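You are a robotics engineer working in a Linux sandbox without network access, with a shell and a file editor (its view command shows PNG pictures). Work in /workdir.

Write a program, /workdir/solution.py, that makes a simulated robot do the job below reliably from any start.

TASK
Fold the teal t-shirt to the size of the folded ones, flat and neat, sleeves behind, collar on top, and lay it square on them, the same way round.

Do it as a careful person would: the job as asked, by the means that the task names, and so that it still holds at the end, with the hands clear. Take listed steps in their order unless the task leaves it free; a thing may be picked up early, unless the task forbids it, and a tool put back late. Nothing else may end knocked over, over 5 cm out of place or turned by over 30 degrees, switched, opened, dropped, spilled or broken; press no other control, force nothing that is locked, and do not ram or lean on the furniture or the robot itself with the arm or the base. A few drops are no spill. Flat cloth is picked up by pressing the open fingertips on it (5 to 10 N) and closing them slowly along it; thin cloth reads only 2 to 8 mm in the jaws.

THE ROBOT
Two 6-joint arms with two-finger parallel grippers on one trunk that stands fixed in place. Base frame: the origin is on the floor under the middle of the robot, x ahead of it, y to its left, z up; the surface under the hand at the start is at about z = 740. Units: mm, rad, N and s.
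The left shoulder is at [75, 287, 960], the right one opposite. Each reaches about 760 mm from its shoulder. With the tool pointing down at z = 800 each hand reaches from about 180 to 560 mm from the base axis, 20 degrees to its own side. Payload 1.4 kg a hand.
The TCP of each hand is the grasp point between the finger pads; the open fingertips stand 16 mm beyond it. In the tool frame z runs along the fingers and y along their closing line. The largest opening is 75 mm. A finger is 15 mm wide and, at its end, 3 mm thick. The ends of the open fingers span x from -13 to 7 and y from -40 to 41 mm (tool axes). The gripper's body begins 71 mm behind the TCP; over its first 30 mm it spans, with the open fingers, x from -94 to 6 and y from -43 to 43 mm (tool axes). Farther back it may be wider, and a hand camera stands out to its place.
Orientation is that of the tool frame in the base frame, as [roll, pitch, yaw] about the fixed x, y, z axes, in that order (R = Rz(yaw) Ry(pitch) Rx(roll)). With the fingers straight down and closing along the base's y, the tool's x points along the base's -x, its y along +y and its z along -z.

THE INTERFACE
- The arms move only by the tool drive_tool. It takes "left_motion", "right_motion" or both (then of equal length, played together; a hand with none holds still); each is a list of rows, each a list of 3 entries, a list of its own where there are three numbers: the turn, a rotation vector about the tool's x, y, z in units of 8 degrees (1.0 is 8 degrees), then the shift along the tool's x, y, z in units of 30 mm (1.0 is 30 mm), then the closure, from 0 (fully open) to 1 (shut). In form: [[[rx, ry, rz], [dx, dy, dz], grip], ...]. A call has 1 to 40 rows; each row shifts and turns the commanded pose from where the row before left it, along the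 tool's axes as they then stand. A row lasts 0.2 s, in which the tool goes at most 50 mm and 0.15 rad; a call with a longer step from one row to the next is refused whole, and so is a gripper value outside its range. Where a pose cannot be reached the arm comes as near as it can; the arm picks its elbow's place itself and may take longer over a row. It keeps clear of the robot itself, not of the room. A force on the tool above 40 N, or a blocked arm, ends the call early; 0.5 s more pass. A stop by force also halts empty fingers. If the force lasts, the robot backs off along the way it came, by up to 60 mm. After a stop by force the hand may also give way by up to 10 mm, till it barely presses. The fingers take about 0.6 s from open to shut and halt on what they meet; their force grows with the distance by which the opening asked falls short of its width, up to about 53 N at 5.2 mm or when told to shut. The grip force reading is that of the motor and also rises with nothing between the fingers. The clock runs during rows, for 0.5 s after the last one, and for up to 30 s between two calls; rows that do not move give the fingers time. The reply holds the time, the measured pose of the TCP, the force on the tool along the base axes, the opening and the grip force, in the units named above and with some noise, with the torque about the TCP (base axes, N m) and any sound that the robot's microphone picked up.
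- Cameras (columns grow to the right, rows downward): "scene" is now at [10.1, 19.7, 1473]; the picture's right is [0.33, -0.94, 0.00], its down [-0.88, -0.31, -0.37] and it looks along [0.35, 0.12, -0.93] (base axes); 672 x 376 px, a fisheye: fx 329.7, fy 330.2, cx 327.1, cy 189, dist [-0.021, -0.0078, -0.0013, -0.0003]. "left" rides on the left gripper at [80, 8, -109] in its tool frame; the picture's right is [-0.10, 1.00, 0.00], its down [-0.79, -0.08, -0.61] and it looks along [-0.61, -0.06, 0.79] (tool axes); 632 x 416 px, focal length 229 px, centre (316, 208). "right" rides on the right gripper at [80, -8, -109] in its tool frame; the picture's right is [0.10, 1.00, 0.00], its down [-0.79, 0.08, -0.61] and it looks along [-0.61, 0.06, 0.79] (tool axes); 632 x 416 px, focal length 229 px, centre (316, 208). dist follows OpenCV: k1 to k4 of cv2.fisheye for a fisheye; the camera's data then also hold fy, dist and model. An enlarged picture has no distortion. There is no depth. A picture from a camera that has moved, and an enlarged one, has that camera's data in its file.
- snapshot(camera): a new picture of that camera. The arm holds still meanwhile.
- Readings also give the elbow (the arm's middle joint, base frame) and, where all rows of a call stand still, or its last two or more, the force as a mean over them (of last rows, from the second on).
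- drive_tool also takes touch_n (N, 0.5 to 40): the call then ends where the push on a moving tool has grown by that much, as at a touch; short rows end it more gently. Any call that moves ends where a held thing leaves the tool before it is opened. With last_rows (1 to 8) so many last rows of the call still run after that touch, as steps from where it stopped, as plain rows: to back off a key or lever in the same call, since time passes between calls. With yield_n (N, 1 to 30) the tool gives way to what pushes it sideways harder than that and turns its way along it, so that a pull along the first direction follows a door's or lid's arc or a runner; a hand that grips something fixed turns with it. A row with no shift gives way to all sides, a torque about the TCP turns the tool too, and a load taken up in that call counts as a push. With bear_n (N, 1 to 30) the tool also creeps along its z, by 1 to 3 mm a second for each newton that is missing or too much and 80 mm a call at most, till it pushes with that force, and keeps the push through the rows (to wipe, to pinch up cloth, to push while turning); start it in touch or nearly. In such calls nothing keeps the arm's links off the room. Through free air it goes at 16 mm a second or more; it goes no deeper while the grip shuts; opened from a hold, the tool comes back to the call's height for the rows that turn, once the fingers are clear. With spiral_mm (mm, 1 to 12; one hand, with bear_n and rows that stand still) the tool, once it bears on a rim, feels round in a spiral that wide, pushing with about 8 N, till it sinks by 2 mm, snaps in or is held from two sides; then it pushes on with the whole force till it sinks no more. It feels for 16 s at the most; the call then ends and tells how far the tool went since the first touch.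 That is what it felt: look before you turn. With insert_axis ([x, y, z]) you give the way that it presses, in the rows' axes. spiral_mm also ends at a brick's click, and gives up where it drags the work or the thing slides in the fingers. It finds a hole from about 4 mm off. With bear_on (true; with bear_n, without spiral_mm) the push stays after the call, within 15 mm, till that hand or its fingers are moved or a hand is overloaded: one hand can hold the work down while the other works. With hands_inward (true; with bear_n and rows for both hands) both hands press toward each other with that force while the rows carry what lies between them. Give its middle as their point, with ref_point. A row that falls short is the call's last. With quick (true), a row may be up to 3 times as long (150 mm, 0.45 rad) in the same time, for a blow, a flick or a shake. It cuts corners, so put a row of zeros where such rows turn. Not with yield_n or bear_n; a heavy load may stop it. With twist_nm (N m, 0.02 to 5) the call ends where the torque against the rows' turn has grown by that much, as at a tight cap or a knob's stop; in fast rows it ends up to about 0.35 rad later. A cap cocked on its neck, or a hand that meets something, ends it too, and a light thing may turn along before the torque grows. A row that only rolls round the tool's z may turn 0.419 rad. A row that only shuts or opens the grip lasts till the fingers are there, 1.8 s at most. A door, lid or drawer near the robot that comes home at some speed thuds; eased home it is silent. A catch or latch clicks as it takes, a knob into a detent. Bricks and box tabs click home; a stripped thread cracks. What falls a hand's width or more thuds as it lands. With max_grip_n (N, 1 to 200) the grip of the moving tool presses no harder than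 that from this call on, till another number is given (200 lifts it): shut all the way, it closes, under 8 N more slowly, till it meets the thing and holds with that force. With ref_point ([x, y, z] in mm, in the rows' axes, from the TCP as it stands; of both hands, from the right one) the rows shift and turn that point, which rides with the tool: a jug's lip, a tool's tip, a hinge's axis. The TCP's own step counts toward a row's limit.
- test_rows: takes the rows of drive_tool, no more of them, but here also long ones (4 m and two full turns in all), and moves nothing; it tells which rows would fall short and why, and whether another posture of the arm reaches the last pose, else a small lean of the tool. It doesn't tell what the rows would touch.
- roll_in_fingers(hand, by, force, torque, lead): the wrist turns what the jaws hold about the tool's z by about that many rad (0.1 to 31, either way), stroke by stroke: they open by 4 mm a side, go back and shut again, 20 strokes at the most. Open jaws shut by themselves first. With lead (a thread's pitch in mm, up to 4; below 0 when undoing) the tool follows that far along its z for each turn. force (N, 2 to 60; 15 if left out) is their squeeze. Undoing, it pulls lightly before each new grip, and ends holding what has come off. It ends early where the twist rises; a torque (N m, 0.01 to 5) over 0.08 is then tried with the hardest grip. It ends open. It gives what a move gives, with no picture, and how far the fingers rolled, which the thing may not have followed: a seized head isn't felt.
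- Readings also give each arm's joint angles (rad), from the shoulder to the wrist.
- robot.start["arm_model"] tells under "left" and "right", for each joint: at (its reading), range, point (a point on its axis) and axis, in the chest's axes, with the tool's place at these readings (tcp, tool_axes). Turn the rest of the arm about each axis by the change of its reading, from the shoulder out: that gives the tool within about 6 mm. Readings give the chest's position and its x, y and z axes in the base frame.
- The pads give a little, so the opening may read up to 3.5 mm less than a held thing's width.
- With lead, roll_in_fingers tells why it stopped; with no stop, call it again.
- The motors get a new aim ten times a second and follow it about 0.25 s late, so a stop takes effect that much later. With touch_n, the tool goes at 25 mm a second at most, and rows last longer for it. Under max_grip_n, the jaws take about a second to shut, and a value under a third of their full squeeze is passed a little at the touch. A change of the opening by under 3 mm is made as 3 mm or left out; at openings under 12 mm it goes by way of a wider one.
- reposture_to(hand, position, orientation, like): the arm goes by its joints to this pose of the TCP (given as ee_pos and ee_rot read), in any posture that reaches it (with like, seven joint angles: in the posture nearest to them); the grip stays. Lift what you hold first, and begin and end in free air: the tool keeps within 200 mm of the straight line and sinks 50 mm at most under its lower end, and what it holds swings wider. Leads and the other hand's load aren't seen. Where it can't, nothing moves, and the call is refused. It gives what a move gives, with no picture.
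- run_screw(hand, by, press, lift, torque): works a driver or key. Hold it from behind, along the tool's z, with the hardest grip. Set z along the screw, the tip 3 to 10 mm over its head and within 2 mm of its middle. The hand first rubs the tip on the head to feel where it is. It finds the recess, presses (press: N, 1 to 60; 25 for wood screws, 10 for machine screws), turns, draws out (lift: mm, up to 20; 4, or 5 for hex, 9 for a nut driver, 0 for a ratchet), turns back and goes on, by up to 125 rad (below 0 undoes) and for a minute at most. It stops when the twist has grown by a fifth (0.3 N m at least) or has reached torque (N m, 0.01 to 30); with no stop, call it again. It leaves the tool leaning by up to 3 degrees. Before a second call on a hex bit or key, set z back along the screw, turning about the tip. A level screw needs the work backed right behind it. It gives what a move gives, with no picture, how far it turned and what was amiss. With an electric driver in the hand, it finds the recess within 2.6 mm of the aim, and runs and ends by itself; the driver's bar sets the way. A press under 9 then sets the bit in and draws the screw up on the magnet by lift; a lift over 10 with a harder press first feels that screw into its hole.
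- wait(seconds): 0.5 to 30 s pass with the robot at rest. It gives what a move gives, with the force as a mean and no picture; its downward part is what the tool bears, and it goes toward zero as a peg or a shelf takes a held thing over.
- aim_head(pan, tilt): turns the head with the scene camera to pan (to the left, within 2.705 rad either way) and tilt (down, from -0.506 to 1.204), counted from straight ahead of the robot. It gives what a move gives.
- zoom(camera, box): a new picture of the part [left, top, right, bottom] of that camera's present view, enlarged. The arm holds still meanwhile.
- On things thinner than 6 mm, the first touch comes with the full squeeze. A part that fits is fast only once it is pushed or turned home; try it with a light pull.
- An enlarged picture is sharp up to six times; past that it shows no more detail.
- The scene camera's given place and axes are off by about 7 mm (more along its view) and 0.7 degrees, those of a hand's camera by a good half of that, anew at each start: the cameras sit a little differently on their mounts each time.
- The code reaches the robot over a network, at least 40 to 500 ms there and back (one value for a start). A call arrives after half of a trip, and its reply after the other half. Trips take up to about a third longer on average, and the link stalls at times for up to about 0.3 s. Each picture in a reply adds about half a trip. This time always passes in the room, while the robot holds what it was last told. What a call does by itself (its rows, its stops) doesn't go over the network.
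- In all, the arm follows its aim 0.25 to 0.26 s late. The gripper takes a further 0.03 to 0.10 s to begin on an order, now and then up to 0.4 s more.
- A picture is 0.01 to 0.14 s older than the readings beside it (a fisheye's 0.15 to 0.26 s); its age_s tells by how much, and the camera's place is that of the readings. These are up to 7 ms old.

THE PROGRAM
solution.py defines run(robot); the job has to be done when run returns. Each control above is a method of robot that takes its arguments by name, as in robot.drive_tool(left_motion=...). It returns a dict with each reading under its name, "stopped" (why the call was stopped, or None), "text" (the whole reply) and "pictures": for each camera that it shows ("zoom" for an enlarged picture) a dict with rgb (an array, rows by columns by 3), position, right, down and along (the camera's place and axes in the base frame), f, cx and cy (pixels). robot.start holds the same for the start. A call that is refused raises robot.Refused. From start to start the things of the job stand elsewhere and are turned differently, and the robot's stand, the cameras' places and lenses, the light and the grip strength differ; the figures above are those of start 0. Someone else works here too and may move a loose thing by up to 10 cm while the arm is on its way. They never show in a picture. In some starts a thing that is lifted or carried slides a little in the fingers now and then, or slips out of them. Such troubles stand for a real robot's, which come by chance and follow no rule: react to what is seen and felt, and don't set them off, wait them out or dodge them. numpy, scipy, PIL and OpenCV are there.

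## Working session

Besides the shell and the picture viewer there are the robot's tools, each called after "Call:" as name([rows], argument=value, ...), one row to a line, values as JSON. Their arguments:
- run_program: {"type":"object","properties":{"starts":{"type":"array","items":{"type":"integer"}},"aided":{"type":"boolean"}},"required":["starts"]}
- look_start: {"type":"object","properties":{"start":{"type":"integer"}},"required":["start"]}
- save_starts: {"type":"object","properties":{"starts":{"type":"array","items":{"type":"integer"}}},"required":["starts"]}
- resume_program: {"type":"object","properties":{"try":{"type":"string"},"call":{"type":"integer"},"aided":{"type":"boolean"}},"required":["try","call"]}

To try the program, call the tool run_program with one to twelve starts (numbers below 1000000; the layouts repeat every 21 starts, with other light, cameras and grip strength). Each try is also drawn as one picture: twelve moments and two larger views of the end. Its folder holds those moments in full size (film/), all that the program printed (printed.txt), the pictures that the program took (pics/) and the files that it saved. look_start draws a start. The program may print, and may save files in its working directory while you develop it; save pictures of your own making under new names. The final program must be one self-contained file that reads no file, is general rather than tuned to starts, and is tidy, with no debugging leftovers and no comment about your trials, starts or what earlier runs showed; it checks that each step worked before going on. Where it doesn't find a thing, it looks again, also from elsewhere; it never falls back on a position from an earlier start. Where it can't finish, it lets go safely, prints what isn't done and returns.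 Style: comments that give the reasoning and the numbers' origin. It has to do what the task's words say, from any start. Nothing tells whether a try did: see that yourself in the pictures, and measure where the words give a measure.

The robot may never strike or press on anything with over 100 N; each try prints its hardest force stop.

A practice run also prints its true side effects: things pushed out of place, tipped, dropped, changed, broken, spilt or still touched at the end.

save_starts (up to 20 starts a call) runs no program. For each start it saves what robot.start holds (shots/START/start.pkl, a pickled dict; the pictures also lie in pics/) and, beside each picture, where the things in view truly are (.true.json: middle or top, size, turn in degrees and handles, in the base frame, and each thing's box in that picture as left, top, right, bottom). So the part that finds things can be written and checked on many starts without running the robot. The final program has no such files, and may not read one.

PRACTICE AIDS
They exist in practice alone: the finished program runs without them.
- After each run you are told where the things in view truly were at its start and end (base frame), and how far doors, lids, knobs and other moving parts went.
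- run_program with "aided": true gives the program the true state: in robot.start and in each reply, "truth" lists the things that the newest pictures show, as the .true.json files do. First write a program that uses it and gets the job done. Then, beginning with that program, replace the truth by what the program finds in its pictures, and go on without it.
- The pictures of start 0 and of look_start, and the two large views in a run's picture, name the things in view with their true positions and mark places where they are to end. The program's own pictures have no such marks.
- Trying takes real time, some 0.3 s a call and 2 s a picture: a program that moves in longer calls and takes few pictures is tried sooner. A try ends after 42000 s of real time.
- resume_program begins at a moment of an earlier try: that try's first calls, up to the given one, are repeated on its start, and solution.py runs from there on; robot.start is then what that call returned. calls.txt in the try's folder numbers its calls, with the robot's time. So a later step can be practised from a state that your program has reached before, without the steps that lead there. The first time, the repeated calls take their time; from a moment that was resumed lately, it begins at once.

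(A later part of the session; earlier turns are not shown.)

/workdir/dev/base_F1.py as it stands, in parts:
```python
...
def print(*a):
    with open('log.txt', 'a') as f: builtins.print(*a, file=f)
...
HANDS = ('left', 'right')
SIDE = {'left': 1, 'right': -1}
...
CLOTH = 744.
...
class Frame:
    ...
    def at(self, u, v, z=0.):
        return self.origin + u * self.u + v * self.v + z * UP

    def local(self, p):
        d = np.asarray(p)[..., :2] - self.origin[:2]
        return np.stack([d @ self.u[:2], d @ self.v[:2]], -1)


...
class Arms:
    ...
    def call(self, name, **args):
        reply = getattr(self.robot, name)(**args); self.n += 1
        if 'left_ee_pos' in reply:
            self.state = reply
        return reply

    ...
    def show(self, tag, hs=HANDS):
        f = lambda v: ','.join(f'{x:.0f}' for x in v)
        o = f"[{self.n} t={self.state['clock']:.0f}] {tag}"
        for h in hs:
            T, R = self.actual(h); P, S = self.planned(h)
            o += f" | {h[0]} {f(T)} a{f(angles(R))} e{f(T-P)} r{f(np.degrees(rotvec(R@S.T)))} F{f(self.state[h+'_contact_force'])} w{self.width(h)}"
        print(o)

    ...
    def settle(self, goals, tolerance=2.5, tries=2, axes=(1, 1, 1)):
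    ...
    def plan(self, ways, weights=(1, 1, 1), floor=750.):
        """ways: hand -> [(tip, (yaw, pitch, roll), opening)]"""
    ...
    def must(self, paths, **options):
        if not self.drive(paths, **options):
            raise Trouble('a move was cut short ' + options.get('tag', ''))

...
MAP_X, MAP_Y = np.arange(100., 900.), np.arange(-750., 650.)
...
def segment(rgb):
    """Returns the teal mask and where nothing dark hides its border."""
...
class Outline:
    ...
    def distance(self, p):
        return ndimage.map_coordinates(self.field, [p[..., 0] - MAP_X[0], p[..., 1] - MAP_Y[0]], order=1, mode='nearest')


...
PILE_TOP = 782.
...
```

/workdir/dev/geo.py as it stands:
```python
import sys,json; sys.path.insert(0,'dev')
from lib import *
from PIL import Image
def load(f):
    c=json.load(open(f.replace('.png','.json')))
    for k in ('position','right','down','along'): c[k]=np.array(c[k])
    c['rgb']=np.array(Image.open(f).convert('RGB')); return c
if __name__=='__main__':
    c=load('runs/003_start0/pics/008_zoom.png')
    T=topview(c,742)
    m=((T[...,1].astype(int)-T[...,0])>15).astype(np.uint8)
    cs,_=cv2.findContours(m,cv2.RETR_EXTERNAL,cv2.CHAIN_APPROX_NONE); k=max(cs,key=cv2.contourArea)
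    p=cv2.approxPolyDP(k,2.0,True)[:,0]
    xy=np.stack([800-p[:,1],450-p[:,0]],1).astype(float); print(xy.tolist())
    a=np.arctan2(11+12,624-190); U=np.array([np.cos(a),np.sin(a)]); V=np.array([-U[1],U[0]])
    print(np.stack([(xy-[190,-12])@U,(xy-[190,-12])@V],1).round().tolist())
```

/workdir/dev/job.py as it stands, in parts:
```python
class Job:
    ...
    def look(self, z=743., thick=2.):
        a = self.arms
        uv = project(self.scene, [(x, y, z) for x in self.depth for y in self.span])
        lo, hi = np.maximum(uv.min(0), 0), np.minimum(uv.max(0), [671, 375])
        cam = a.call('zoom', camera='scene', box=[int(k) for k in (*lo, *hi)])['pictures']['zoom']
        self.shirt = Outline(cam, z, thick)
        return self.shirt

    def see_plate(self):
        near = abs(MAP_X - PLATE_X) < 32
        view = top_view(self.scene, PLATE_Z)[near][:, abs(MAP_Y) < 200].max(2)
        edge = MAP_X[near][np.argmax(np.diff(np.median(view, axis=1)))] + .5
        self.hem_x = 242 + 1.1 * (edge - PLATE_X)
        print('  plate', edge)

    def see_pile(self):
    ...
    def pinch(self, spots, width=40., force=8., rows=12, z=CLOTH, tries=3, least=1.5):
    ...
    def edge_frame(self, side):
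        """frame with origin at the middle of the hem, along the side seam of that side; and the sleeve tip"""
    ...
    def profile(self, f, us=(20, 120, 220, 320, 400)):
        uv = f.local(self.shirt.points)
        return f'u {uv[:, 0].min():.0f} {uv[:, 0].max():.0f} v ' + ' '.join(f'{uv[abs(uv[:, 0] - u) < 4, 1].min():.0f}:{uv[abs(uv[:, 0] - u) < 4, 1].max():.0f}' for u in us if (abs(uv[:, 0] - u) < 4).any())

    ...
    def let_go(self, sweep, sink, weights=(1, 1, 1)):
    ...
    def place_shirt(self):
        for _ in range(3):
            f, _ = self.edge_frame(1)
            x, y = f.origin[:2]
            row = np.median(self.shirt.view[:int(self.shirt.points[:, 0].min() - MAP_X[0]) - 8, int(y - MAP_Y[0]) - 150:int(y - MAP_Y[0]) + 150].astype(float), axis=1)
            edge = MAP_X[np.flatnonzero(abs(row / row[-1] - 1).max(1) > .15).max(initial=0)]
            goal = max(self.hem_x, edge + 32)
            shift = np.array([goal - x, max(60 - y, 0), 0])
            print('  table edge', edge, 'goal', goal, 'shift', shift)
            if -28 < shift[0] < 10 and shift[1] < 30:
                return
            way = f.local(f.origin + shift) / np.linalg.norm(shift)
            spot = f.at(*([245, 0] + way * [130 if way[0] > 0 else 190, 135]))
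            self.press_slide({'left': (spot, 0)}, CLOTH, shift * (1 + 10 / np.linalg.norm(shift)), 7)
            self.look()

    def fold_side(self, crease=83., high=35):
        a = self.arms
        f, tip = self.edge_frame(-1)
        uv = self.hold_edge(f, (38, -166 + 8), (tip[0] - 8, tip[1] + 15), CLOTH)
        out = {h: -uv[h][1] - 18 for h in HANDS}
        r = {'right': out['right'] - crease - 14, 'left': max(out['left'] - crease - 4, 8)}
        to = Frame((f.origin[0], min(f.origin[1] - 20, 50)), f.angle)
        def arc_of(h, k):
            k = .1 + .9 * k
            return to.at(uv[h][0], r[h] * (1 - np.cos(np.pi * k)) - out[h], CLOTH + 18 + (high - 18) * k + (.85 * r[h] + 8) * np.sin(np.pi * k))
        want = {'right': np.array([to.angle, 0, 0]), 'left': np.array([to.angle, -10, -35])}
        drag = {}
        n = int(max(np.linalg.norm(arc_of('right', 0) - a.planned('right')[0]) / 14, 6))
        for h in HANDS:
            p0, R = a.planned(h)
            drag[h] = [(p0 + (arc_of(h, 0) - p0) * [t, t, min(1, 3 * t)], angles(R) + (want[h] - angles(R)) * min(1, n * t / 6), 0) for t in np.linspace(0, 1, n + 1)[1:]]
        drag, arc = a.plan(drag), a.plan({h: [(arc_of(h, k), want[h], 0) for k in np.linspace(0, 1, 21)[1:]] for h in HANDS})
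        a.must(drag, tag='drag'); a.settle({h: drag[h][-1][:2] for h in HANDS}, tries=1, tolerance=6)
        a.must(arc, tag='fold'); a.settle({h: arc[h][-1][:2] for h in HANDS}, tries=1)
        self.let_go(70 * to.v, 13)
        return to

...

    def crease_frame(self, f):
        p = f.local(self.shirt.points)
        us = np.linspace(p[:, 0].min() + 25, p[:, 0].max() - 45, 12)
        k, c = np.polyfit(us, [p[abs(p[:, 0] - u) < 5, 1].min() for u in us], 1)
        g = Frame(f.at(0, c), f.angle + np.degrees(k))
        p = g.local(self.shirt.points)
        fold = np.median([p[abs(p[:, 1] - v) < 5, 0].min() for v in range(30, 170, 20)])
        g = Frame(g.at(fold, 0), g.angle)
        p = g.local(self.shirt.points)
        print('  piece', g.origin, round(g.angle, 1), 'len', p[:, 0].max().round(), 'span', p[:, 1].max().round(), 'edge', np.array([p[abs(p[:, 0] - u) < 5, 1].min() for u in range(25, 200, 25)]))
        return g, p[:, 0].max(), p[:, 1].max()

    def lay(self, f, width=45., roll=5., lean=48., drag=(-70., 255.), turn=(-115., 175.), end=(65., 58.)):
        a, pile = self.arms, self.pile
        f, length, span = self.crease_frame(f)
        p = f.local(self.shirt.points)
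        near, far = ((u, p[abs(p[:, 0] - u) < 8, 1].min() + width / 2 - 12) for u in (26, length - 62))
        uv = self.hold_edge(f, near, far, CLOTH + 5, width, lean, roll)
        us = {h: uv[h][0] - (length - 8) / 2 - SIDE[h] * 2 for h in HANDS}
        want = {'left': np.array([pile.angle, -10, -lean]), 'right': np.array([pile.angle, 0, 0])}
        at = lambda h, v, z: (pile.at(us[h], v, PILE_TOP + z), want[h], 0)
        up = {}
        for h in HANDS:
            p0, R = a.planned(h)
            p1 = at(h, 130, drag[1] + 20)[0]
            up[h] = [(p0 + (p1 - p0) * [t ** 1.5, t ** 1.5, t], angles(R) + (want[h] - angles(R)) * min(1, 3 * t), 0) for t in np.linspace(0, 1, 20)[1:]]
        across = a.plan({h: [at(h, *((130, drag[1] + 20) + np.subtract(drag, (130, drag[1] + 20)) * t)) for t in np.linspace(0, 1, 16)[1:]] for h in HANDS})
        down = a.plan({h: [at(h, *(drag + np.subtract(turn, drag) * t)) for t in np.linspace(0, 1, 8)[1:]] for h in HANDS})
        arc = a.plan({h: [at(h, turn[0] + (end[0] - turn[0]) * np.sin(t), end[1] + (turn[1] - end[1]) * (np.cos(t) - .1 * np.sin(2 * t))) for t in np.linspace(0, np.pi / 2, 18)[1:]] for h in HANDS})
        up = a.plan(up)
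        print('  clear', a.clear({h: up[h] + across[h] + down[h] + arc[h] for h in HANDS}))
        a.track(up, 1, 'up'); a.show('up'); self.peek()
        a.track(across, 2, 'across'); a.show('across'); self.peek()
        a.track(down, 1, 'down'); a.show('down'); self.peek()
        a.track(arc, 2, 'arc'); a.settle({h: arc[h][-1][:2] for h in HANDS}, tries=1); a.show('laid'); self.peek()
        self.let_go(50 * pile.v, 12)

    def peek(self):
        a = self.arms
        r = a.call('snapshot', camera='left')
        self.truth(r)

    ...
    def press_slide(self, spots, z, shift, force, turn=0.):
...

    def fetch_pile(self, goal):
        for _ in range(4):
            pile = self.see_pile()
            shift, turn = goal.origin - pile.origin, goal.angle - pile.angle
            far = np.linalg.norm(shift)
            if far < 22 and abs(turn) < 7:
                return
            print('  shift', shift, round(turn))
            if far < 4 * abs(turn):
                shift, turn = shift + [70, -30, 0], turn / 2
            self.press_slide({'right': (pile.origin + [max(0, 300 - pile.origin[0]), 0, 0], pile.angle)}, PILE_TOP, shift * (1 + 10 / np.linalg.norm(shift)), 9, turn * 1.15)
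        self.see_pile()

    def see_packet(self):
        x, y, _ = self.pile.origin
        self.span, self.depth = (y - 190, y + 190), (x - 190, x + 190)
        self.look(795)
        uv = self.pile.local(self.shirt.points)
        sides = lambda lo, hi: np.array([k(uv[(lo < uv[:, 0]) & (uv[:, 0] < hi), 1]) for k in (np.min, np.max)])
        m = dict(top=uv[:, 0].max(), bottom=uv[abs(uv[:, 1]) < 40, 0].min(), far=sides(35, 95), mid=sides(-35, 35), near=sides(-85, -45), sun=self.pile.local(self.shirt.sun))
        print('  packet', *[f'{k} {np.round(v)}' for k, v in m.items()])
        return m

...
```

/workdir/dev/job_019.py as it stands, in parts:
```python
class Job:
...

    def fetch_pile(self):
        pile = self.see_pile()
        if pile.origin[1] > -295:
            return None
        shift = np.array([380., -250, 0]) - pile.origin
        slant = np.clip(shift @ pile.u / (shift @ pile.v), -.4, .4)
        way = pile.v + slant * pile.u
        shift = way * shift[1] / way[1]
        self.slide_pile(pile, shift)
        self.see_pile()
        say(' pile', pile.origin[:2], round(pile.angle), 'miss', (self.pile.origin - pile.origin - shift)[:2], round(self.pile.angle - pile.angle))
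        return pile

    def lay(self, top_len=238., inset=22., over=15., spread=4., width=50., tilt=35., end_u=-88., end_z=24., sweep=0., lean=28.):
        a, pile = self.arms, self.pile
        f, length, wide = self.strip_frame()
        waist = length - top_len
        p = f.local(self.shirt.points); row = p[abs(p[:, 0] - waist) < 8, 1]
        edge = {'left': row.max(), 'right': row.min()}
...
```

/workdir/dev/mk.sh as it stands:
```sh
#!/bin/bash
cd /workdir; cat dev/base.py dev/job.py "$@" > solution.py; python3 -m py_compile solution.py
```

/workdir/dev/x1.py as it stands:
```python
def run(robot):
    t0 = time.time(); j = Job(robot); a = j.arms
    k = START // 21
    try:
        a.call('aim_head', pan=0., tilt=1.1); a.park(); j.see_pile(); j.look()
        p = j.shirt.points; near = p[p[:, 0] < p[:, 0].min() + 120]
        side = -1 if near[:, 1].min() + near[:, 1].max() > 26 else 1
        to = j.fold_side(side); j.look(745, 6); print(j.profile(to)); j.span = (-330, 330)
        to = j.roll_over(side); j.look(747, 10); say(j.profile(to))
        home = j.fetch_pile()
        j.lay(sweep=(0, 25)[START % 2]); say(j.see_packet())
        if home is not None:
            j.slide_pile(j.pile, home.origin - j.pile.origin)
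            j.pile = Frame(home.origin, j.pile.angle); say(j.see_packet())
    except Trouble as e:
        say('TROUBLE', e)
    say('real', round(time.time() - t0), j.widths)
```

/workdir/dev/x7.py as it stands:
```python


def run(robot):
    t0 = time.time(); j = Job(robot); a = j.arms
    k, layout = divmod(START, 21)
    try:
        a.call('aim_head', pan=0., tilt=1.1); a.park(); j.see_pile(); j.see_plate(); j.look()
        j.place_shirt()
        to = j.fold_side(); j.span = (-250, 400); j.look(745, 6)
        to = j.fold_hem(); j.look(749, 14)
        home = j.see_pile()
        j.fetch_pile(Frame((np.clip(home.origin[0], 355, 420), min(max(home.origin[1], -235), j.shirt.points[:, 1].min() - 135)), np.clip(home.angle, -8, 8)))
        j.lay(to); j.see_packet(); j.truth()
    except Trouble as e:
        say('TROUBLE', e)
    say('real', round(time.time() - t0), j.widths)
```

View /workdir/pics/sheet.png

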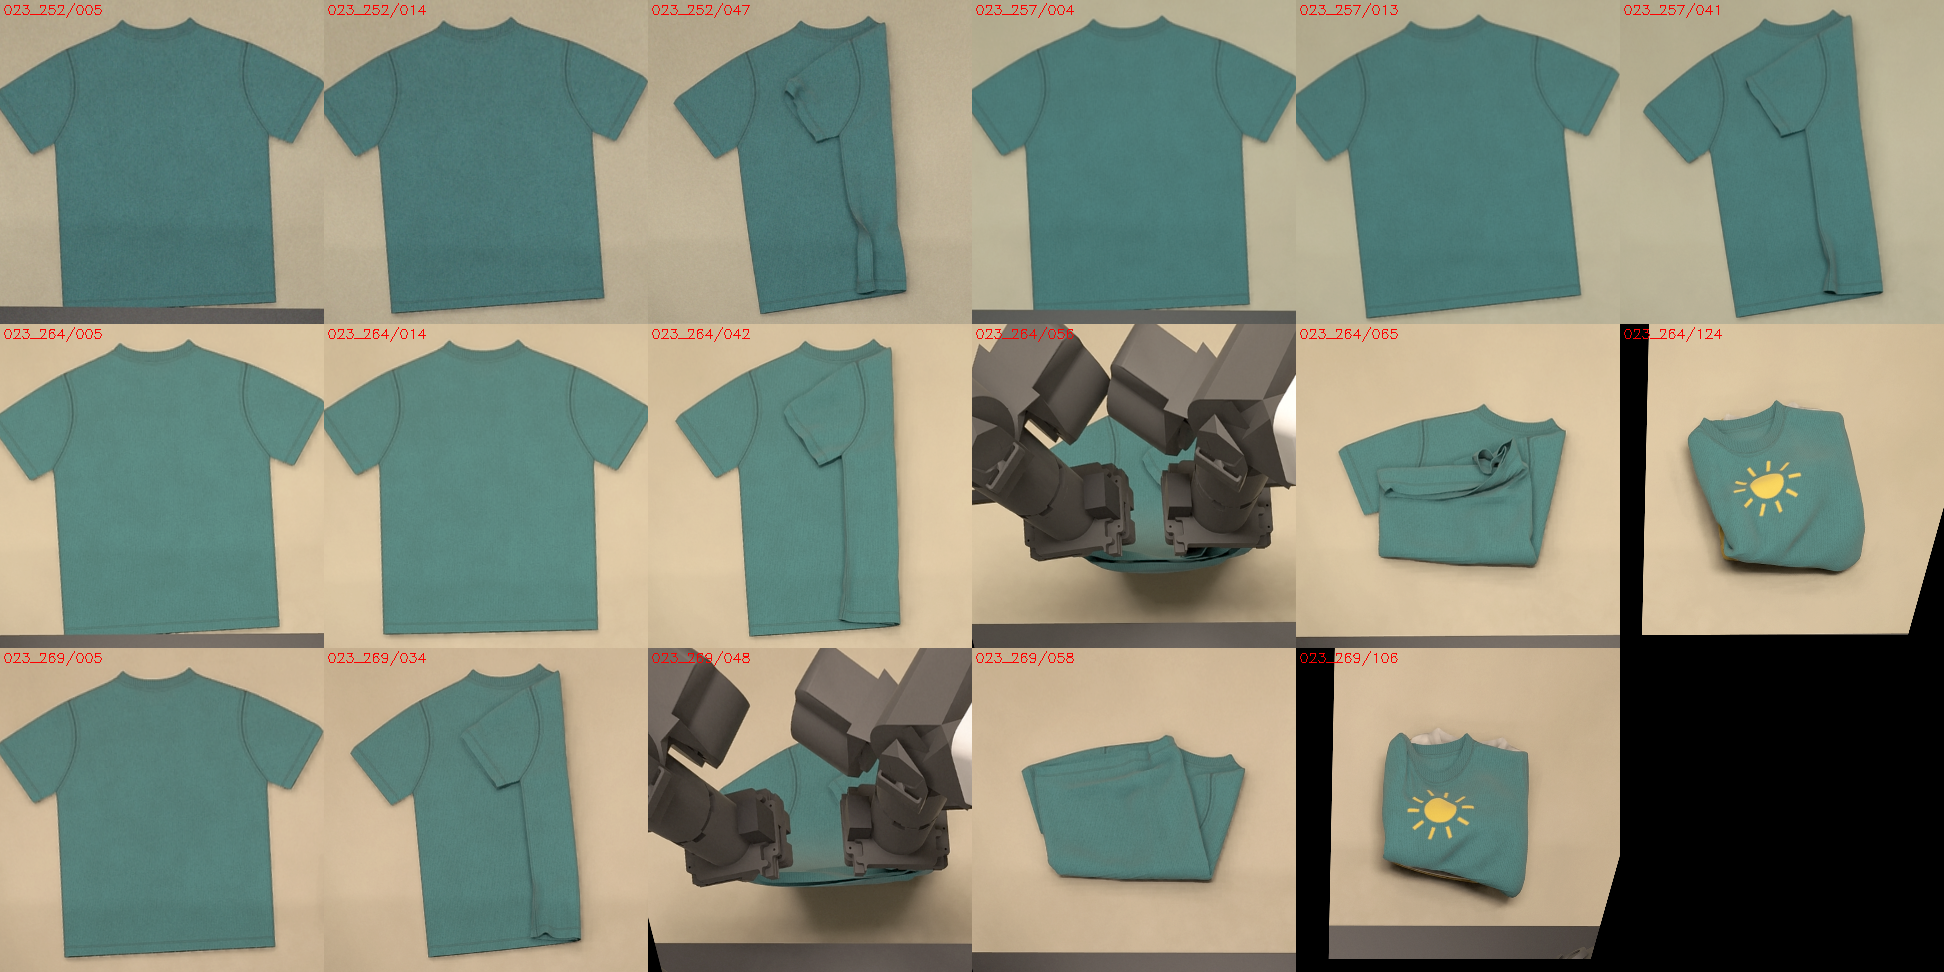

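```bash
cd /workdir
grep -H -E "^u |crease" runs/022*/log.txt | cut -c10-120 | paste - - | cut -c1-170; grep -E "hem \{" runs/023*/log.txt | sed 's/{.*}//' ; grep -E "crept" runs/023*/log.txt | head -12; tail -n 22 runs/023_start269/log.txt | grep -E "piece|PINCH|TRUE|packet" | cut -c1-250; grep -E "TRUE|piece" runs/023_start269/log.txt | sed -n 2,8p | cut -c1-250
```

```text
start115/log.txt:u -13 459 v -56:152 -72:170 -49:187 -32:280 -17:179	start115/log.txt:  crease 71.96782296506193 64.4703639110687
start126/log.txt:u -14 437 v -163:79 -162:79 -161:79 -251:80 -130:80	start126/log.txt:  crease 75.51786264637825 74.25467203045604
start139/log.txt:u -6 427 v -84:153 -88:153 -92:152 -97:239 -100:105	start139/log.txt:  crease 72.78454363232372 83.94243711119411
start26/log.txt:u -16 424 v -145:91 -148:88 -149:84 -241:85 -93:84	start26/log.txt:  crease 70.86813118166245 72.12566490887619
start29/log.txt:u -19 434 v -90:141 -95:146 -94:153 -92:246 -91:116	start29/log.txt:  crease 66.5017013951515 86.54186231934774
start39/log.txt:u -17 425 v -154:83 -153:85 -152:88 -240:89 -99:89	start39/log.txt:  crease 71.1256416280806 74.47263713824152
start45/log.txt:u -12 438 v -146:90 -150:86 -155:81 -251:76 -131:71	start45/log.txt:  crease 70.0 67.0
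start48/log.txt:u -15 429 v -155:83 -155:82 -155:80 -244:79 -111:77	start48/log.txt:  crease 71.30357785172295 66.6894931609137
start56/log.txt:u 0 435 v -85:154 -87:154 -88:154 -89:246 -89:126	start56/log.txt:  crease 74.45836211133951 78.49365722526068
start57/log.txt:u -4 440 v -162:74 -165:74 -169:70 -263:65 -152:61	start57/log.txt:  crease 71.53554852844002 69.8755211716217
start64/log.txt:u -4 430 v -89:147 -87:149 -87:150 -88:240 -88:110	start64/log.txt:  crease 70.20953320429648 74.99621047542419
start70/log.txt:u 8 447 v -85:157 -84:156 -81:155 -77:235 -75:154	start70/log.txt:  crease 76.70913884485743 60.59901870204739
runs/023_start252/log.txt:  hem  u -2 437 v -65:166 -65:167 -74:165 -81:243 -87:146
runs/023_start257/log.txt:  hem  u -1 447 v -65:166 -67:167 -69:166 -73:252 -78:164
runs/023_start264/log.txt:  hem  u -2 446 v -67:166 -72:166 -75:166 -77:250 -79:163
runs/023_start269/log.txt:  hem  u -2 432 v -71:166 -75:167 -74:166 -74:256 -75:134
runs/023_start252/log.txt:   crept [ 0.8 -6.  -0.1]
runs/023_start252/log.txt:   crept [ 4.8  4.5 -1.1]
runs/023_start257/log.txt:   crept [ 0.4 -2.6 -0.4]
runs/023_start257/log.txt:   crept [ 2.4  5.8 -0. ]
runs/023_start257/log.txt:   crept [  1.7 -10.8  -0.9] [6.5 3.3 0.5]
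runs/023_start264/log.txt:   crept [-3.5  4.4  0.7]
runs/023_start264/log.txt:   crept [ 0.5  5.4 -0.1]
runs/023_start264/log.txt:   crept [ 8.6 -2.2 -0.5] [6.7 4.6 1. ]
runs/023_start264/log.txt:   crept [-2.4  5.5  2. ]
runs/023_start264/log.txt:   crept [3.2 7.6 1.1]
runs/023_start269/log.txt:   crept [-2.7  5.7  0.2]
runs/023_start269/log.txt:   crept [ 5.5  7.8 -0.9]
[67 t=143] PINCH | r 437,17,749 a-14,-1,9 e0,0,0 r0,0,0 F1,-1,10 w4.0
  TRUE white [ 369. -233.] -9 yellow (array([10.5, -2.4]), -11) teal [-35.9 137.1] neck [ 80.1 127.1] own [-26. 156.] [-12. 145.] [  8. 126.] [ 12. 136.] corners [-112.  132.] [ 97. 112.] [ 84. 138.] [-128.  180.] top 1082.0 open 0.11
  TRUE white [ 369. -233.] -9 yellow (array([10.5, -2.4]), -11) teal [-38.6 -56.7] neck [ 81.3 -66.1] own [-29. -38.] [-3.  5.] [ 7. 15.] [ 15. -57.] corners [-115.  -80.] [101. -70.] [101. -70.] [-135.  -36.] top 1070.0 open 0.11
  TRUE white [ 369. -233.] -9 yellow (array([10.5, -2.4]), -11) teal [-36.4 -95.9] neck [  80.  -114.9] own [-43. -66.] [-1.  1.] [ 7. 15.] [ 19. -92.] corners [-128.  -76.] [ -92. -136.] [  96. -138.] [-4. 22.] top 991.0 open 0.16
  TRUE white [ 369. -233.] -9 yellow (array([10.5, -2.4]), -11) teal [-36.9  -3.8] neck [75.8 58.6] own [-49. -54.] [0. 0.] [ 7. 15.] [ 24. -15.] corners [-129.  -97.] [ 77. -77.] [86. 74.] [-109.   66.] top 869.0 open 0.24
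  packet top 91.0 bottom -118.0 far [-84. 123.] mid [-93. 123.] near [-98. 116.] sun [[-24.  36.]]
  TRUE white [ 369. -233.] -9 yellow (array([10.5, -2.4]), -11) teal [-38.9   2.9] neck [73.3 61.2] own [-49. -55.] [-0.  1.] [ 7. 15.] [ 25. -15.] corners [-128.  -98.] [ 77. -77.] [ 64. 124.] [-106.  106.] top 830.0 open 0.29
  TRUE white [ 372. -275.] -9 yellow (array([10.3, -1.4]), -11) teal [-32.3 421.1] neck [ 78.  351.5] own [ 67. 446.] [ 11. 597.] [ 18. 612.] [  2. 435.] corners [-147.  534.] [-117.  294.] [ 88. 296.] [  9. 620.] top 771.0 open 0.43
  TRUE white [ 372. -275.] -9 yellow (array([10.3, -1.4]), -11) teal [-32.3 421.1] neck [ 78.  351.5] own [ 67. 446.] [ 11. 597.] [ 18. 612.] [  2. 435.] corners [-147.  534.] [-117.  294.] [ 88. 296.] [  9. 620.] top 771.0 open 0.43
  TRUE white [ 369. -233.] -9 yellow (array([10.5, -2.4]), -11) teal [-22.7 380.1] neck [ 87.5 310.5] own [ 77. 405.] [ 20. 556.] [ 28. 571.] [ 12. 394.] corners [-138.  493.] [-108.  253.] [ 97. 255.] [ 19. 579.] top 771.0 open 0.43
  piece [276.8  26.9   0. ] -13.0 len 218.0 span 333.0 edge [11.5  9.4  6.9  4.3  2.7  1.2  0. ]
  TRUE white [ 369. -233.] -9 yellow (array([10.5, -2.4]), -11) teal [-35.9 137.1] neck [ 80.1 127.1] own [-26. 156.] [-12. 145.] [  8. 126.] [ 12. 136.] corners [-112.  132.] [ 97. 112.] [ 84. 138.] [-128.  180.] top 1082.0 open 0.11
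  TRUE white [ 369. -233.] -9 yellow (array([10.5, -2.4]), -11) teal [-38.6 -56.7] neck [ 81.3 -66.1] own [-29. -38.] [-3.  5.] [ 7. 15.] [ 15. -57.] corners [-115.  -80.] [101. -70.] [101. -70.] [-135.  -36.] top 1070.0 open 0.11
  TRUE white [ 369. -233.] -9 yellow (array([10.5, -2.4]), -11) teal [-36.4 -95.9] neck [  80.  -114.9] own [-43. -66.] [-1.  1.] [ 7. 15.] [ 19. -92.] corners [-128.  -76.] [ -92. -136.] [  96. -138.] [-4. 22.] top 991.0 open 0.16
```

```bash
cd /workdir; python3 - <<'EOF'
s=open('dev/job.py').read()
def rep(s,a,b,new):
    i=s.index('    def '+a); k=s.index('    def '+b)
    return s[:i]+new+s[k:]
s=rep(s,'refit','crease_frame','''    def follow_collar(self, f, pull):
        """where the frame f has gone, from the rim of the shoulders"""
        before = self.shirt
        mask, clear = segment(self.look(745, 6).view)
        self.shirt = before
        rim = np.vstack(cv2.findContours(mask, cv2.RETR_LIST, cv2.CHAIN_APPROX_NONE)[0])[:, 0]
        rim = rim[clear[rim[:, 1], rim[:, 0]]][::2]
        p = np.stack([MAP_X[rim[:, 1]], MAP_Y[rim[:, 0]]], 1)
        guess = Frame(f.at(-pull, 0), f.angle)
        p = p[guess.local(p)[:, 0] > 335]
        def gaps(x):
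            uv = Frame(guess.at(*x[:2]), f.angle + x[2]).local(p) if False else Frame(guess.at(400 + x[0], x[1]), f.angle + x[2]).local(p) + [400, 0]
            return np.concatenate([before.distance(f.origin[:2] + uv @ [f.u[:2], f.v[:2]]), x * [.02, .2, 1]])
        fit = min((least_squares(gaps, [du, 0., 0.], loss='cauchy', f_scale=3, jac='3-point') for du in (-30., 0., 30.)), key=lambda fit: fit.cost)
        x = fit.x
        print('  collar', x, 'n', len(p), 'fit', np.percentile(abs(gaps(x)), [50, 80]).round(1))
        g = Frame(guess.at(400 + x[0], x[1]), f.angle + x[2])
        return Frame(g.at(-400, 0), g.angle)

    def fold_hem(self, lift=200., high=42., short=55., lean=22., inset=20.):
        a = self.arms
        f, _ = self.edge_frame(1)
        p = f.local(self.shirt.points)
        top = p[:, 0].max()
        crease, upper = (np.median([p[abs(p[:, 0] - u - d) < 5, 1].min() for d in (0, 15, 30)]) for u in (25, 360))
        vs = {'left': 166 - inset, 'right': crease + inset}
        us = {h: p[(abs(p[:, 1] - vs[h]) < 6), 0].min() + 8 for h in HANDS}
        print('  hem', self.profile(f))
        landed = self.pinch({h: (f.at(us[h], vs[h]), (f.angle - SIDE[h] * 90, lean, 0), f.u) for h in HANDS}, z=CLOTH + 1)
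        vs = {h: f.local(landed[h])[1] + SIDE[h] * 2 for h in HANDS}
        back = self.hem_x - f.origin[0]
        wide = {'left': lean + 3, 'right': 40}
        a.must(a.plan({h: [(f.at(us[h] + (back - us[h]) * t ** 2, vs[h], CLOTH + lift * t), (f.angle - SIDE[h] * 90, lean + (wide[h] - lean) * t, 0), 0) for t in np.linspace(0, 1, 14)[1:]] for h in HANDS}, (1, 1, .1)), tag='up')
        a.show('up')
        to = self.follow_collar(f, top - back - 305)
        end = top - short
        over = {}
        for h in HANDS:
            first = to.local(f.at(back, vs[h]))
            over[h] = [(to.at(first[0] + (end - first[0]) * np.sin(np.pi / 2 * t) ** 1.5, np.interp(t, (0, .4), (first[1], vs[h] + upper - crease)), CLOTH + high + (lift - high) * np.cos(np.pi / 2 * max(0, t - .3) / .7)),
                        (to.angle - SIDE[h] * 90, np.interp(t, (0, .4), (wide[h], lean)), 0), 0) for t in np.linspace(0, 1, 24)[1:]]
        over = a.plan(over, (1, 1, .1))
        a.must(over, tag='over'); a.settle({h: over[h][-1][:2] for h in HANDS}, tries=1); a.show('over')
        self.let_go(55 * to.u, 12, (1, 1, .1))
        return to

''')
s=s.replace("Frame(guess.at(*x[:2]), f.angle + x[2]).local(p) if False else ","")
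s=s.replace("crease=83., high=35","crease=99., high=35")
s=s.replace("to = Frame((f.origin[0], min(f.origin[1] - 20, 50)), f.angle)","to = Frame((f.origin[0], min(f.origin[1] - 20, 50)), min(f.angle, 0) - 1)\n        to = Frame((to.origin[0] + (f.at(0, -150) - to.at(0, -150))[0], to.origin[1]), to.angle)")
s=s.replace("self.hem_x = 242","self.hem_x = 244")
s=s.replace("[245, 0] + way","[238, 0] + way")
s=s.replace("drag=(-70., 255.), turn=(-115., 175.), end=(65., 58.)","drag=(-45., 265.), turn=(-100., 178.), end=(47., 58.)")
s=rep(s,'fetch_pile','see_packet','''    def fetch_pile(self):
        home = self.see_pile()
        x, y, _ = home.origin
        limit = lambda x: 300 - np.sqrt(722 ** 2 - (x - 152) ** 2) + 100
        gx = max(x - max(limit(x) - y, 0) * np.tan(np.radians(home.angle / 2)), self.hem_x + 70)
        goal = Frame((gx, max(y, limit(gx))), home.angle / 2)
        for _ in range(3):
            pile = self.pile
            shift, turn = goal.origin - pile.origin, goal.angle - pile.angle
            print('  shift', shift, round(turn))
            if shift[0] < 12 and shift[1] < 15 and np.linalg.norm(shift) < 40:
                break
            turn = np.clip(turn, *np.array([-1, 1]) * np.linalg.norm(shift) / 6)
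            self.press_slide({'right': (pile.origin + [max(0, 300 - pile.origin[0]), 0, 0], pile.angle)}, PILE_TOP, shift * (1 + 10 / np.linalg.norm(shift)), 9, turn * 1.15)
            self.see_pile()
        return home

''')
s=s.replace("r = a.call('snapshot', camera='left')","r = a.call('snapshot', camera='scene')")
open('dev/job.py','w').write(s)
s=open('dev/x7.py').read()
i=s.index("        home = j.see_pile()"); k=s.index("        j.lay(to)")
s=s[:i]+"        home = j.fetch_pile()\n"+s[k:]
open('dev/x7.py','w').write(s)
EOF
sh dev/mk.sh dev/x7.py
```

```text
(no output)
```

Call:
run_program(starts=[252,257,264,269,259,265], aided=true)

```text
start 252: the program ran to its end; ended at 178 s after 79 calls; force stops 0; side effects: guest pile was pushed out of place; guest tee is still touched; picture: runs/024_start252/film.png
truly, at the start (base frame, mm): teal t-shirt middle [421.0, 0.0, 742.0], its own corners (two of the hem, then the upper outer ends) [[199.0, -178.0, 742.0], [181.0, 154.0, 742.0], [523.0, 258.0, 743.0], [549.0, -246.0, 743.0]], the middle of its top edge [624.0, 11.0, 742.0], 100% lying open; folded white t-shirt middle [336.0, -409.0, 771.0], turned -73.0 degrees; folded yellow t-shirt middle [346.0, -398.0, 750.0], turned -75.0 degrees
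truly, at the end (base frame, mm): teal t-shirt middle [320.0, -340.0, 940.0], its own corners (two of the hem, then the upper outer ends) [[437.0, -347.0, 997.0], [442.0, -308.0, 842.0], [274.0, -247.0, 783.0], [348.0, -328.0, 933.0]], the middle of its top edge [420.0, -342.0, 928.0], 14% lying open; folded white t-shirt middle [321.0, -308.0, 771.0], turned -75.0 degrees; folded yellow t-shirt middle [331.0, -296.0, 750.0], turned -78.0 degrees
TROUBLE a move was cut short across
real 1237 [3.5, 1.8, 2.8, 3.5, 5.9, 4.5]

start 257: the program ran to its end; ended at 156 s after 75 calls; force stops 0; side effects: guest pile was pushed out of place; guest tee is still touched; picture: runs/024_start257/film.png
truly, at the start (base frame, mm): teal t-shirt middle [421.0, -50.0, 742.0], its own corners (two of the hem, then the upper outer ends) [[199.0, -228.0, 742.0], [181.0, 104.0, 742.0], [523.0, 208.0, 743.0], [549.0, -296.0, 743.0]], the middle of its top edge [624.0, -39.0, 742.0], 100% lying open; folded white t-shirt middle [306.0, -453.0, 771.0], turned -75.0 degrees; folded yellow t-shirt middle [316.0, -441.0, 750.0], turned -78.0 degrees
truly, at the end (base frame, mm): teal t-shirt middle [453.0, -1.0, 748.0], its own corners (two of the hem, then the upper outer ends) [[586.0, -22.0, 746.0], [479.0, 113.0, 769.0], [420.0, 217.0, 742.0], [474.0, 27.0, 748.0]], the middle of its top edge [559.0, -11.0, 742.0], 40% lying open; folded yellow t-shirt middle [323.0, -293.0, 750.0], turned -84.0 degrees; folded white t-shirt middle [312.0, -302.0, 771.0], turned -81.0 degrees
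TROUBLE a move was cut short over
real 1004 [4.1, 2.4, 1.9, 3.8, 6.0]

start 264: the program ran to its end; ended at 59 s after 26 calls; force stops 0; side effects: guest tee is still touched; picture: runs/024_start264/film.png
truly, at the start (base frame, mm): teal t-shirt middle [421.0, 50.0, 742.0], its own corners (two of the hem, then the upper outer ends) [[199.0, -128.0, 742.0], [181.0, 205.0, 742.0], [523.0, 309.0, 743.0], [549.0, -196.0, 743.0]], the middle of its top edge [624.0, 61.0, 742.0], 100% lying open; folded white t-shirt middle [409.0, -367.0, 771.0], turned -81.0 degrees; folded yellow t-shirt middle [420.0, -356.0, 750.0], turned -84.0 degrees
truly, at the end (base frame, mm): teal t-shirt middle [470.0, 45.0, 751.0], its own corners (two of the hem, then the upper outer ends) [[251.0, -27.0, 792.0], [243.0, 192.0, 742.0], [592.0, 270.0, 742.0], [576.0, -30.0, 841.0]], the middle of its top edge [670.0, 14.0, 742.0], 81% lying open; folded yellow t-shirt middle [420.0, -356.0, 750.0], turned -84.0 degrees; folded white t-shirt middle [409.0, -367.0, 771.0], turned -81.0 degrees
TROUBLE a move was cut short fold
real 428 [2.3, 2.3]

start 269: the program ran to its end; ended at 176 s after 76 calls; force stops 0; side effects: none; picture: runs/024_start269/film.png
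truly, at the start (base frame, mm): teal t-shirt middle [471.0, 100.0, 742.0], its own corners (two of the hem, then the upper outer ends) [[249.0, -78.0, 742.0], [231.0, 254.0, 742.0], [573.0, 358.0, 743.0], [599.0, -146.0, 743.0]], the middle of its top edge [674.0, 111.0, 742.0], 100% lying open; folded white t-shirt middle [372.0, -275.0, 771.0], turned -99.0 degrees; folded yellow t-shirt middle [382.0, -278.0, 750.0], turned -101.0 degrees
truly, at the end (base frame, mm): teal t-shirt middle [362.0, -267.0, 793.0], its own corners (two of the hem, then the upper outer ends) [[483.0, -233.0, 796.0], [458.0, -331.0, 783.0], [381.0, -223.0, 783.0], [378.0, -298.0, 791.0]], the middle of its top edge [464.0, -308.0, 791.0], 30% lying open; folded white t-shirt middle [372.0, -275.0, 771.0], turned -99.0 degrees; folded yellow t-shirt middle [382.0, -278.0, 750.0], turned -101.0 degrees
real 1381 [2.6, 3.4, 1.6, 4.8, 7.0, 6.8]

start 259: the program ran to its end; ended at 181 s after 92 calls; force stops 0; side effects: guest pile was pushed out of place; picture: runs/024_start259/film.png
truly, at the start (base frame, mm): teal t-shirt middle [527.0, 133.0, 742.0], its own corners (two of the hem, then the upper outer ends) [[305.0, -46.0, 742.0], [287.0, 287.0, 742.0], [628.0, 391.0, 743.0], [655.0, -113.0, 743.0]], the middle of its top edge [730.0, 143.0, 742.0], 100% lying open; folded white t-shirt middle [458.0, -290.0, 771.0], turned -103.0 degrees; folded yellow t-shirt middle [468.0, -291.0, 750.0], turned -105.0 degrees
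truly, at the end (base frame, mm): teal t-shirt middle [426.0, -234.0, 797.0], its own corners (two of the hem, then the upper outer ends) [[565.0, -219.0, 786.0], [557.0, -308.0, 783.0], [393.0, -203.0, 783.0], [401.0, -274.0, 797.0]], the middle of its top edge [453.0, -289.0, 806.0], 27% lying open; folded white t-shirt middle [463.0, -240.0, 771.0], turned -96.0 degrees
real 1273 [4.4, 2.2, 3.2, 2.8, 5.2, 4.0]

start 265: the program ran to its end; ended at 168 s after 74 calls; force stops 0; side effects: guest tee is still touched; picture: runs/024_start265/film.png
truly, at the start (base frame, mm): teal t-shirt middle [421.0, 100.0, 742.0], its own corners (two of the hem, then the upper outer ends) [[199.0, -78.0, 742.0], [181.0, 254.0, 742.0], [523.0, 358.0, 743.0], [549.0, -146.0, 743.0]], the middle of its top edge [624.0, 111.0, 742.0], 100% lying open; folded white t-shirt middle [276.0, -231.0, 771.0], turned -88.0 degrees; folded yellow t-shirt middle [286.0, -227.0, 750.0], turned -91.0 degrees
truly, at the end (base frame, mm): teal t-shirt middle [445.0, 66.0, 748.0], its own corners (two of the hem, then the upper outer ends) [[574.0, 6.0, 742.0], [494.0, 212.0, 757.0], [462.0, 281.0, 742.0], [448.0, 95.0, 747.0]], the middle of its top edge [555.0, 30.0, 742.0], 41% lying open; folded yellow t-shirt middle [322.0, -231.0, 750.0], turned -98.0 degrees; folded white t-shirt middle [313.0, -228.0, 771.0], turned -95.0 degrees
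TROUBLE a move was cut short over
real 1016 [2.4, 3.9, 4.1, 4.8, 7.1]
```

```bash
cd /workdir; for s in 252 257 264 265; do echo == $s; grep -E "hem|collar|piece|shift" runs/024_start$s/log.txt | cut -c1-150; tail -n 4 runs/024_start$s/log.txt | cut -c1-240; done; for s in 269 259; do echo == $s; grep -E "hem|collar|piece|PINCH|packet|!" runs/024_start$s/log.txt | cut -c1-200; tail -n 2 runs/024_start$s/log.txt; done; python3 dev/ends.py 024 6 0.7 '[-4,-3,-2,-1]' 755 '(200,220)'
```

```text
== 252
  table edge 100.0 goal 244.55 shift [43.5 67.6  0. ]
  table edge 191.0 goal 244.55 shift [5.8 0.  0. ]
  hem u -2 438 v -80:166 -88:167 -94:166 -103:249 -107:150
  collar [19.9 20.6  2.7] n 171 fit [0.3 0.6]
  shift [-15.8 100.9   0. ] -9
  shift [-0.9  0.7  0. ] -6
  piece [347.3 -60.3   0. ] 0.9 len 224.0 span 354.0 edge [-2.1  0.6  2.1 -0.3 -0.7 -1.   0.7]
[79 t=178] across | l 248,-360,1046 a16,-4,-59 e2,8,-5 r1,-2,-0 F2,-1,2 w5.6 | r 387,-330,1048 a14,8,-4 e-6,6,-1 r-0,2,-1 F-5,1,-2 w4.5
    ! left hand out of reach, approached as far as the arm can: row 8 (row 8: the arm would meet the other arm; short by 6.0 mm and 0.017 rad)
TROUBLE a move was cut short across
real 1237 [3.5, 1.8, 2.8, 3.5, 5.9, 4.5]
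== 257
  table edge 100.0 goal 242.35 shift [ 44.6 120.8   0. ]
  table edge 189.0 goal 242.35 shift [ 0.3 13.7  0. ]
  hem u -2 445 v -75:166 -83:166 -88:166 -95:247 -102:159
  collar [25.7  1.2  0. ] n 186 fit [0.4 0.7]
  shift [  6.1 158.3   0. ] -7
  shift [12.1 19.3  0. ] 0
  shift [2.2 3.2 0. ] -1
  piece [353.3 -94.9   0. ] -1.0 len 236.0 span 348.0 edge [-1.6  0.9  1.2 -0.3  0.1  0.5  0. ]
[75 t=156] over | r 533,-93,855 a-2,12,8 e5,-5,51 r2,-3,-1 F-5,-2,-1 w44.6
    ! right hand out of reach, approached as far as the arm can: row 17 (row 17: the arm would meet the other arm; short by 4.0 mm and 0.0 rad)
TROUBLE a move was cut short over
real 1004 [4.1, 2.4, 1.9, 3.8, 6.0]
== 264
  table edge 100.0 goal 237.95 shift [41.8 10.6  0. ]
  table edge 185.0 goal 237.95 shift [-0.6  0.   0. ]
[26 t=59] fold | l 280,-25,793 a-1,-10,-34 e2,-10,14 r1,-0,1 F2,-1,-0 w2.1 | r 566,3,840 a-3,20,12 e-3,-40,61 r-3,0,1 F2,1,1 w2.3
    ! right hand out of reach, approached as far as the arm can: row 15 (row 15: the arm would meet the other arm; short by 12.0 mm and 0.017 rad)
TROUBLE a move was cut short fold
real 428 [2.3, 2.3]
== 265
  table edge 100.0 goal 240.15 shift [44.2  0.   0. ]
  table edge 186.0 goal 240.15 shift [-1.3  0.   0. ]
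  hem u -2 446 v -98:166 -98:166 -94:166 -90:249 -87:162
  collar [25.9 17.3 -0.6] n 169 fit [0.4 0.7]
  shift [28.1  0.   0. ] 0
  shift [15.1 -3.6  0. ] 1
  shift [ 0.4 -1.6  0. ] 4
  piece [342.5 -26.4   0. ] -2.7 len 229.0 span 343.0 edge [ 0.3  0.6 -0.3 -0.8 -0.9  0.2  0.4]
[74 t=168] over | r 510,-25,850 a-2,14,8 e0,-1,46 r1,-3,1 F-1,-1,2 w44.9
    ! right hand out of reach, approached as far as the arm can: row 20 (row 20: the arm would meet the other arm; short by 22.0 mm and 0.017 rad)
TROUBLE a move was cut short over
real 1016 [2.4, 3.9, 4.1, 4.8, 7.1]
== 269
[10 t=28] PINCH | l 279,-61,745 a3,-1,1 e0,0,0 r0,0,0 F2,-0,10 w2.6
[17 t=48] PINCH | r 581,-123,741 a4,17,2 e0,0,0 r0,0,0 F-6,-0,9 w3.4
  hem u -1 431 v -96:165 -98:166 -96:166 -96:254 -95:129
[34 t=94] PINCH | l 258,179,747 a-91,23,2 e0,0,0 r0,0,0 F2,1,8 w1.6 | r 262,-28,750 a90,25,-2 e0,0,0 r0,0,0 F-1,-2,10 w4.8
  collar [ 7.5 -1.6 -1.6] n 186 fit [0.3 0.6]
  piece [323.6 -52.    0. ] -3.3 len 219.0 span 348.0 edge [-0.6  0.6  0.1 -0.5 -0.2 -0.3  0.7]
[50 t=131] PINCH | l 345,-42,749 a-3,-2,5 e0,0,0 r0,0,0 F1,0,10 w7.0
[58 t=150] PINCH | r 483,-42,749 a-3,0,8 e0,0,0 r0,0,0 F-1,1,9 w6.8
  packet top 111.0 bottom -116.0 far [-100.  114.] mid [-98. 113.] near [-89. 109.] sun [[-14.  -8.]]
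  TRUE white [ 372. -275.] -9 yellow (array([10.3, -1.4]), -11) teal [-11.1   6.3] neck [ 96.  -18.2] own [103.  59.] [ 94. -42.] [ 1. 53.] [ 10. -22.] corners [-118.  -78.] [  78. -104.] [102. 101.] [-91.  99.] top 822.0 open 0.3
real 1381 [2.6, 3.4, 1.6, 4.8, 7.0, 6.8]
== 259
[18 t=34] PINCH | l 327,-31,748 a3,-1,1 e0,0,0 r0,0,0 F2,-1,9 w4.4
[25 t=54] PINCH | r 652,-94,749 a4,33,1 e0,0,0 r0,0,0 F-5,-1,8 w2.2
  hem u -3 450 v -96:166 -97:166 -97:166 -96:249 -94:170
    ! stopped in row 11 (left hand): the held thing left the tool; the commanded pose is now the measured one
[43 t=90] PINCH | l 324,190,749 a-93,23,3 e0,0,0 r0,0,0 F0,2,10 w3.2 | r 315,-19,752 a88,23,-3 e0,0,0 r0,0,0 F-2,-2,7 w2.8
  collar [17.1 -1.5 -1.9] n 172 fit [0.4 0.7]
  piece [353.3 -49.5   0. ] -4.0 len 235.0 span 352.0 edge [ 1.1  0.7 -1.  -1.6 -1.1 -0.3  1.5]
[66 t=139] PINCH | l 377,-36,755 a-5,-1,6 e0,0,0 r0,0,0 F3,-2,10 w5.2
[74 t=155] PINCH | r 528,-50,744 a-4,10,5 e0,0,0 r0,0,0 F0,0,10 w4.0
  packet top 112.0 bottom -152.0 far [-83.  86.] mid [-102.   88.] near [-101.  102.] sun [[-43.  -7.]]
  TRUE white [ 463. -240.] -6 yellow None teal [-37.4   2.1] neck [ -4.8 -49.8] own [99. 32.] [101. -58.] [-73.  29.] [-58. -40.] corners [-130.  -79.] [ 97. -84.] [101.  73.] [-105.   96.] top 843.0 open 0.27
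real 1273 [4.4, 2.2, 3.2, 2.8, 5.2, 4.0]
(1116, 1842, 3)
```

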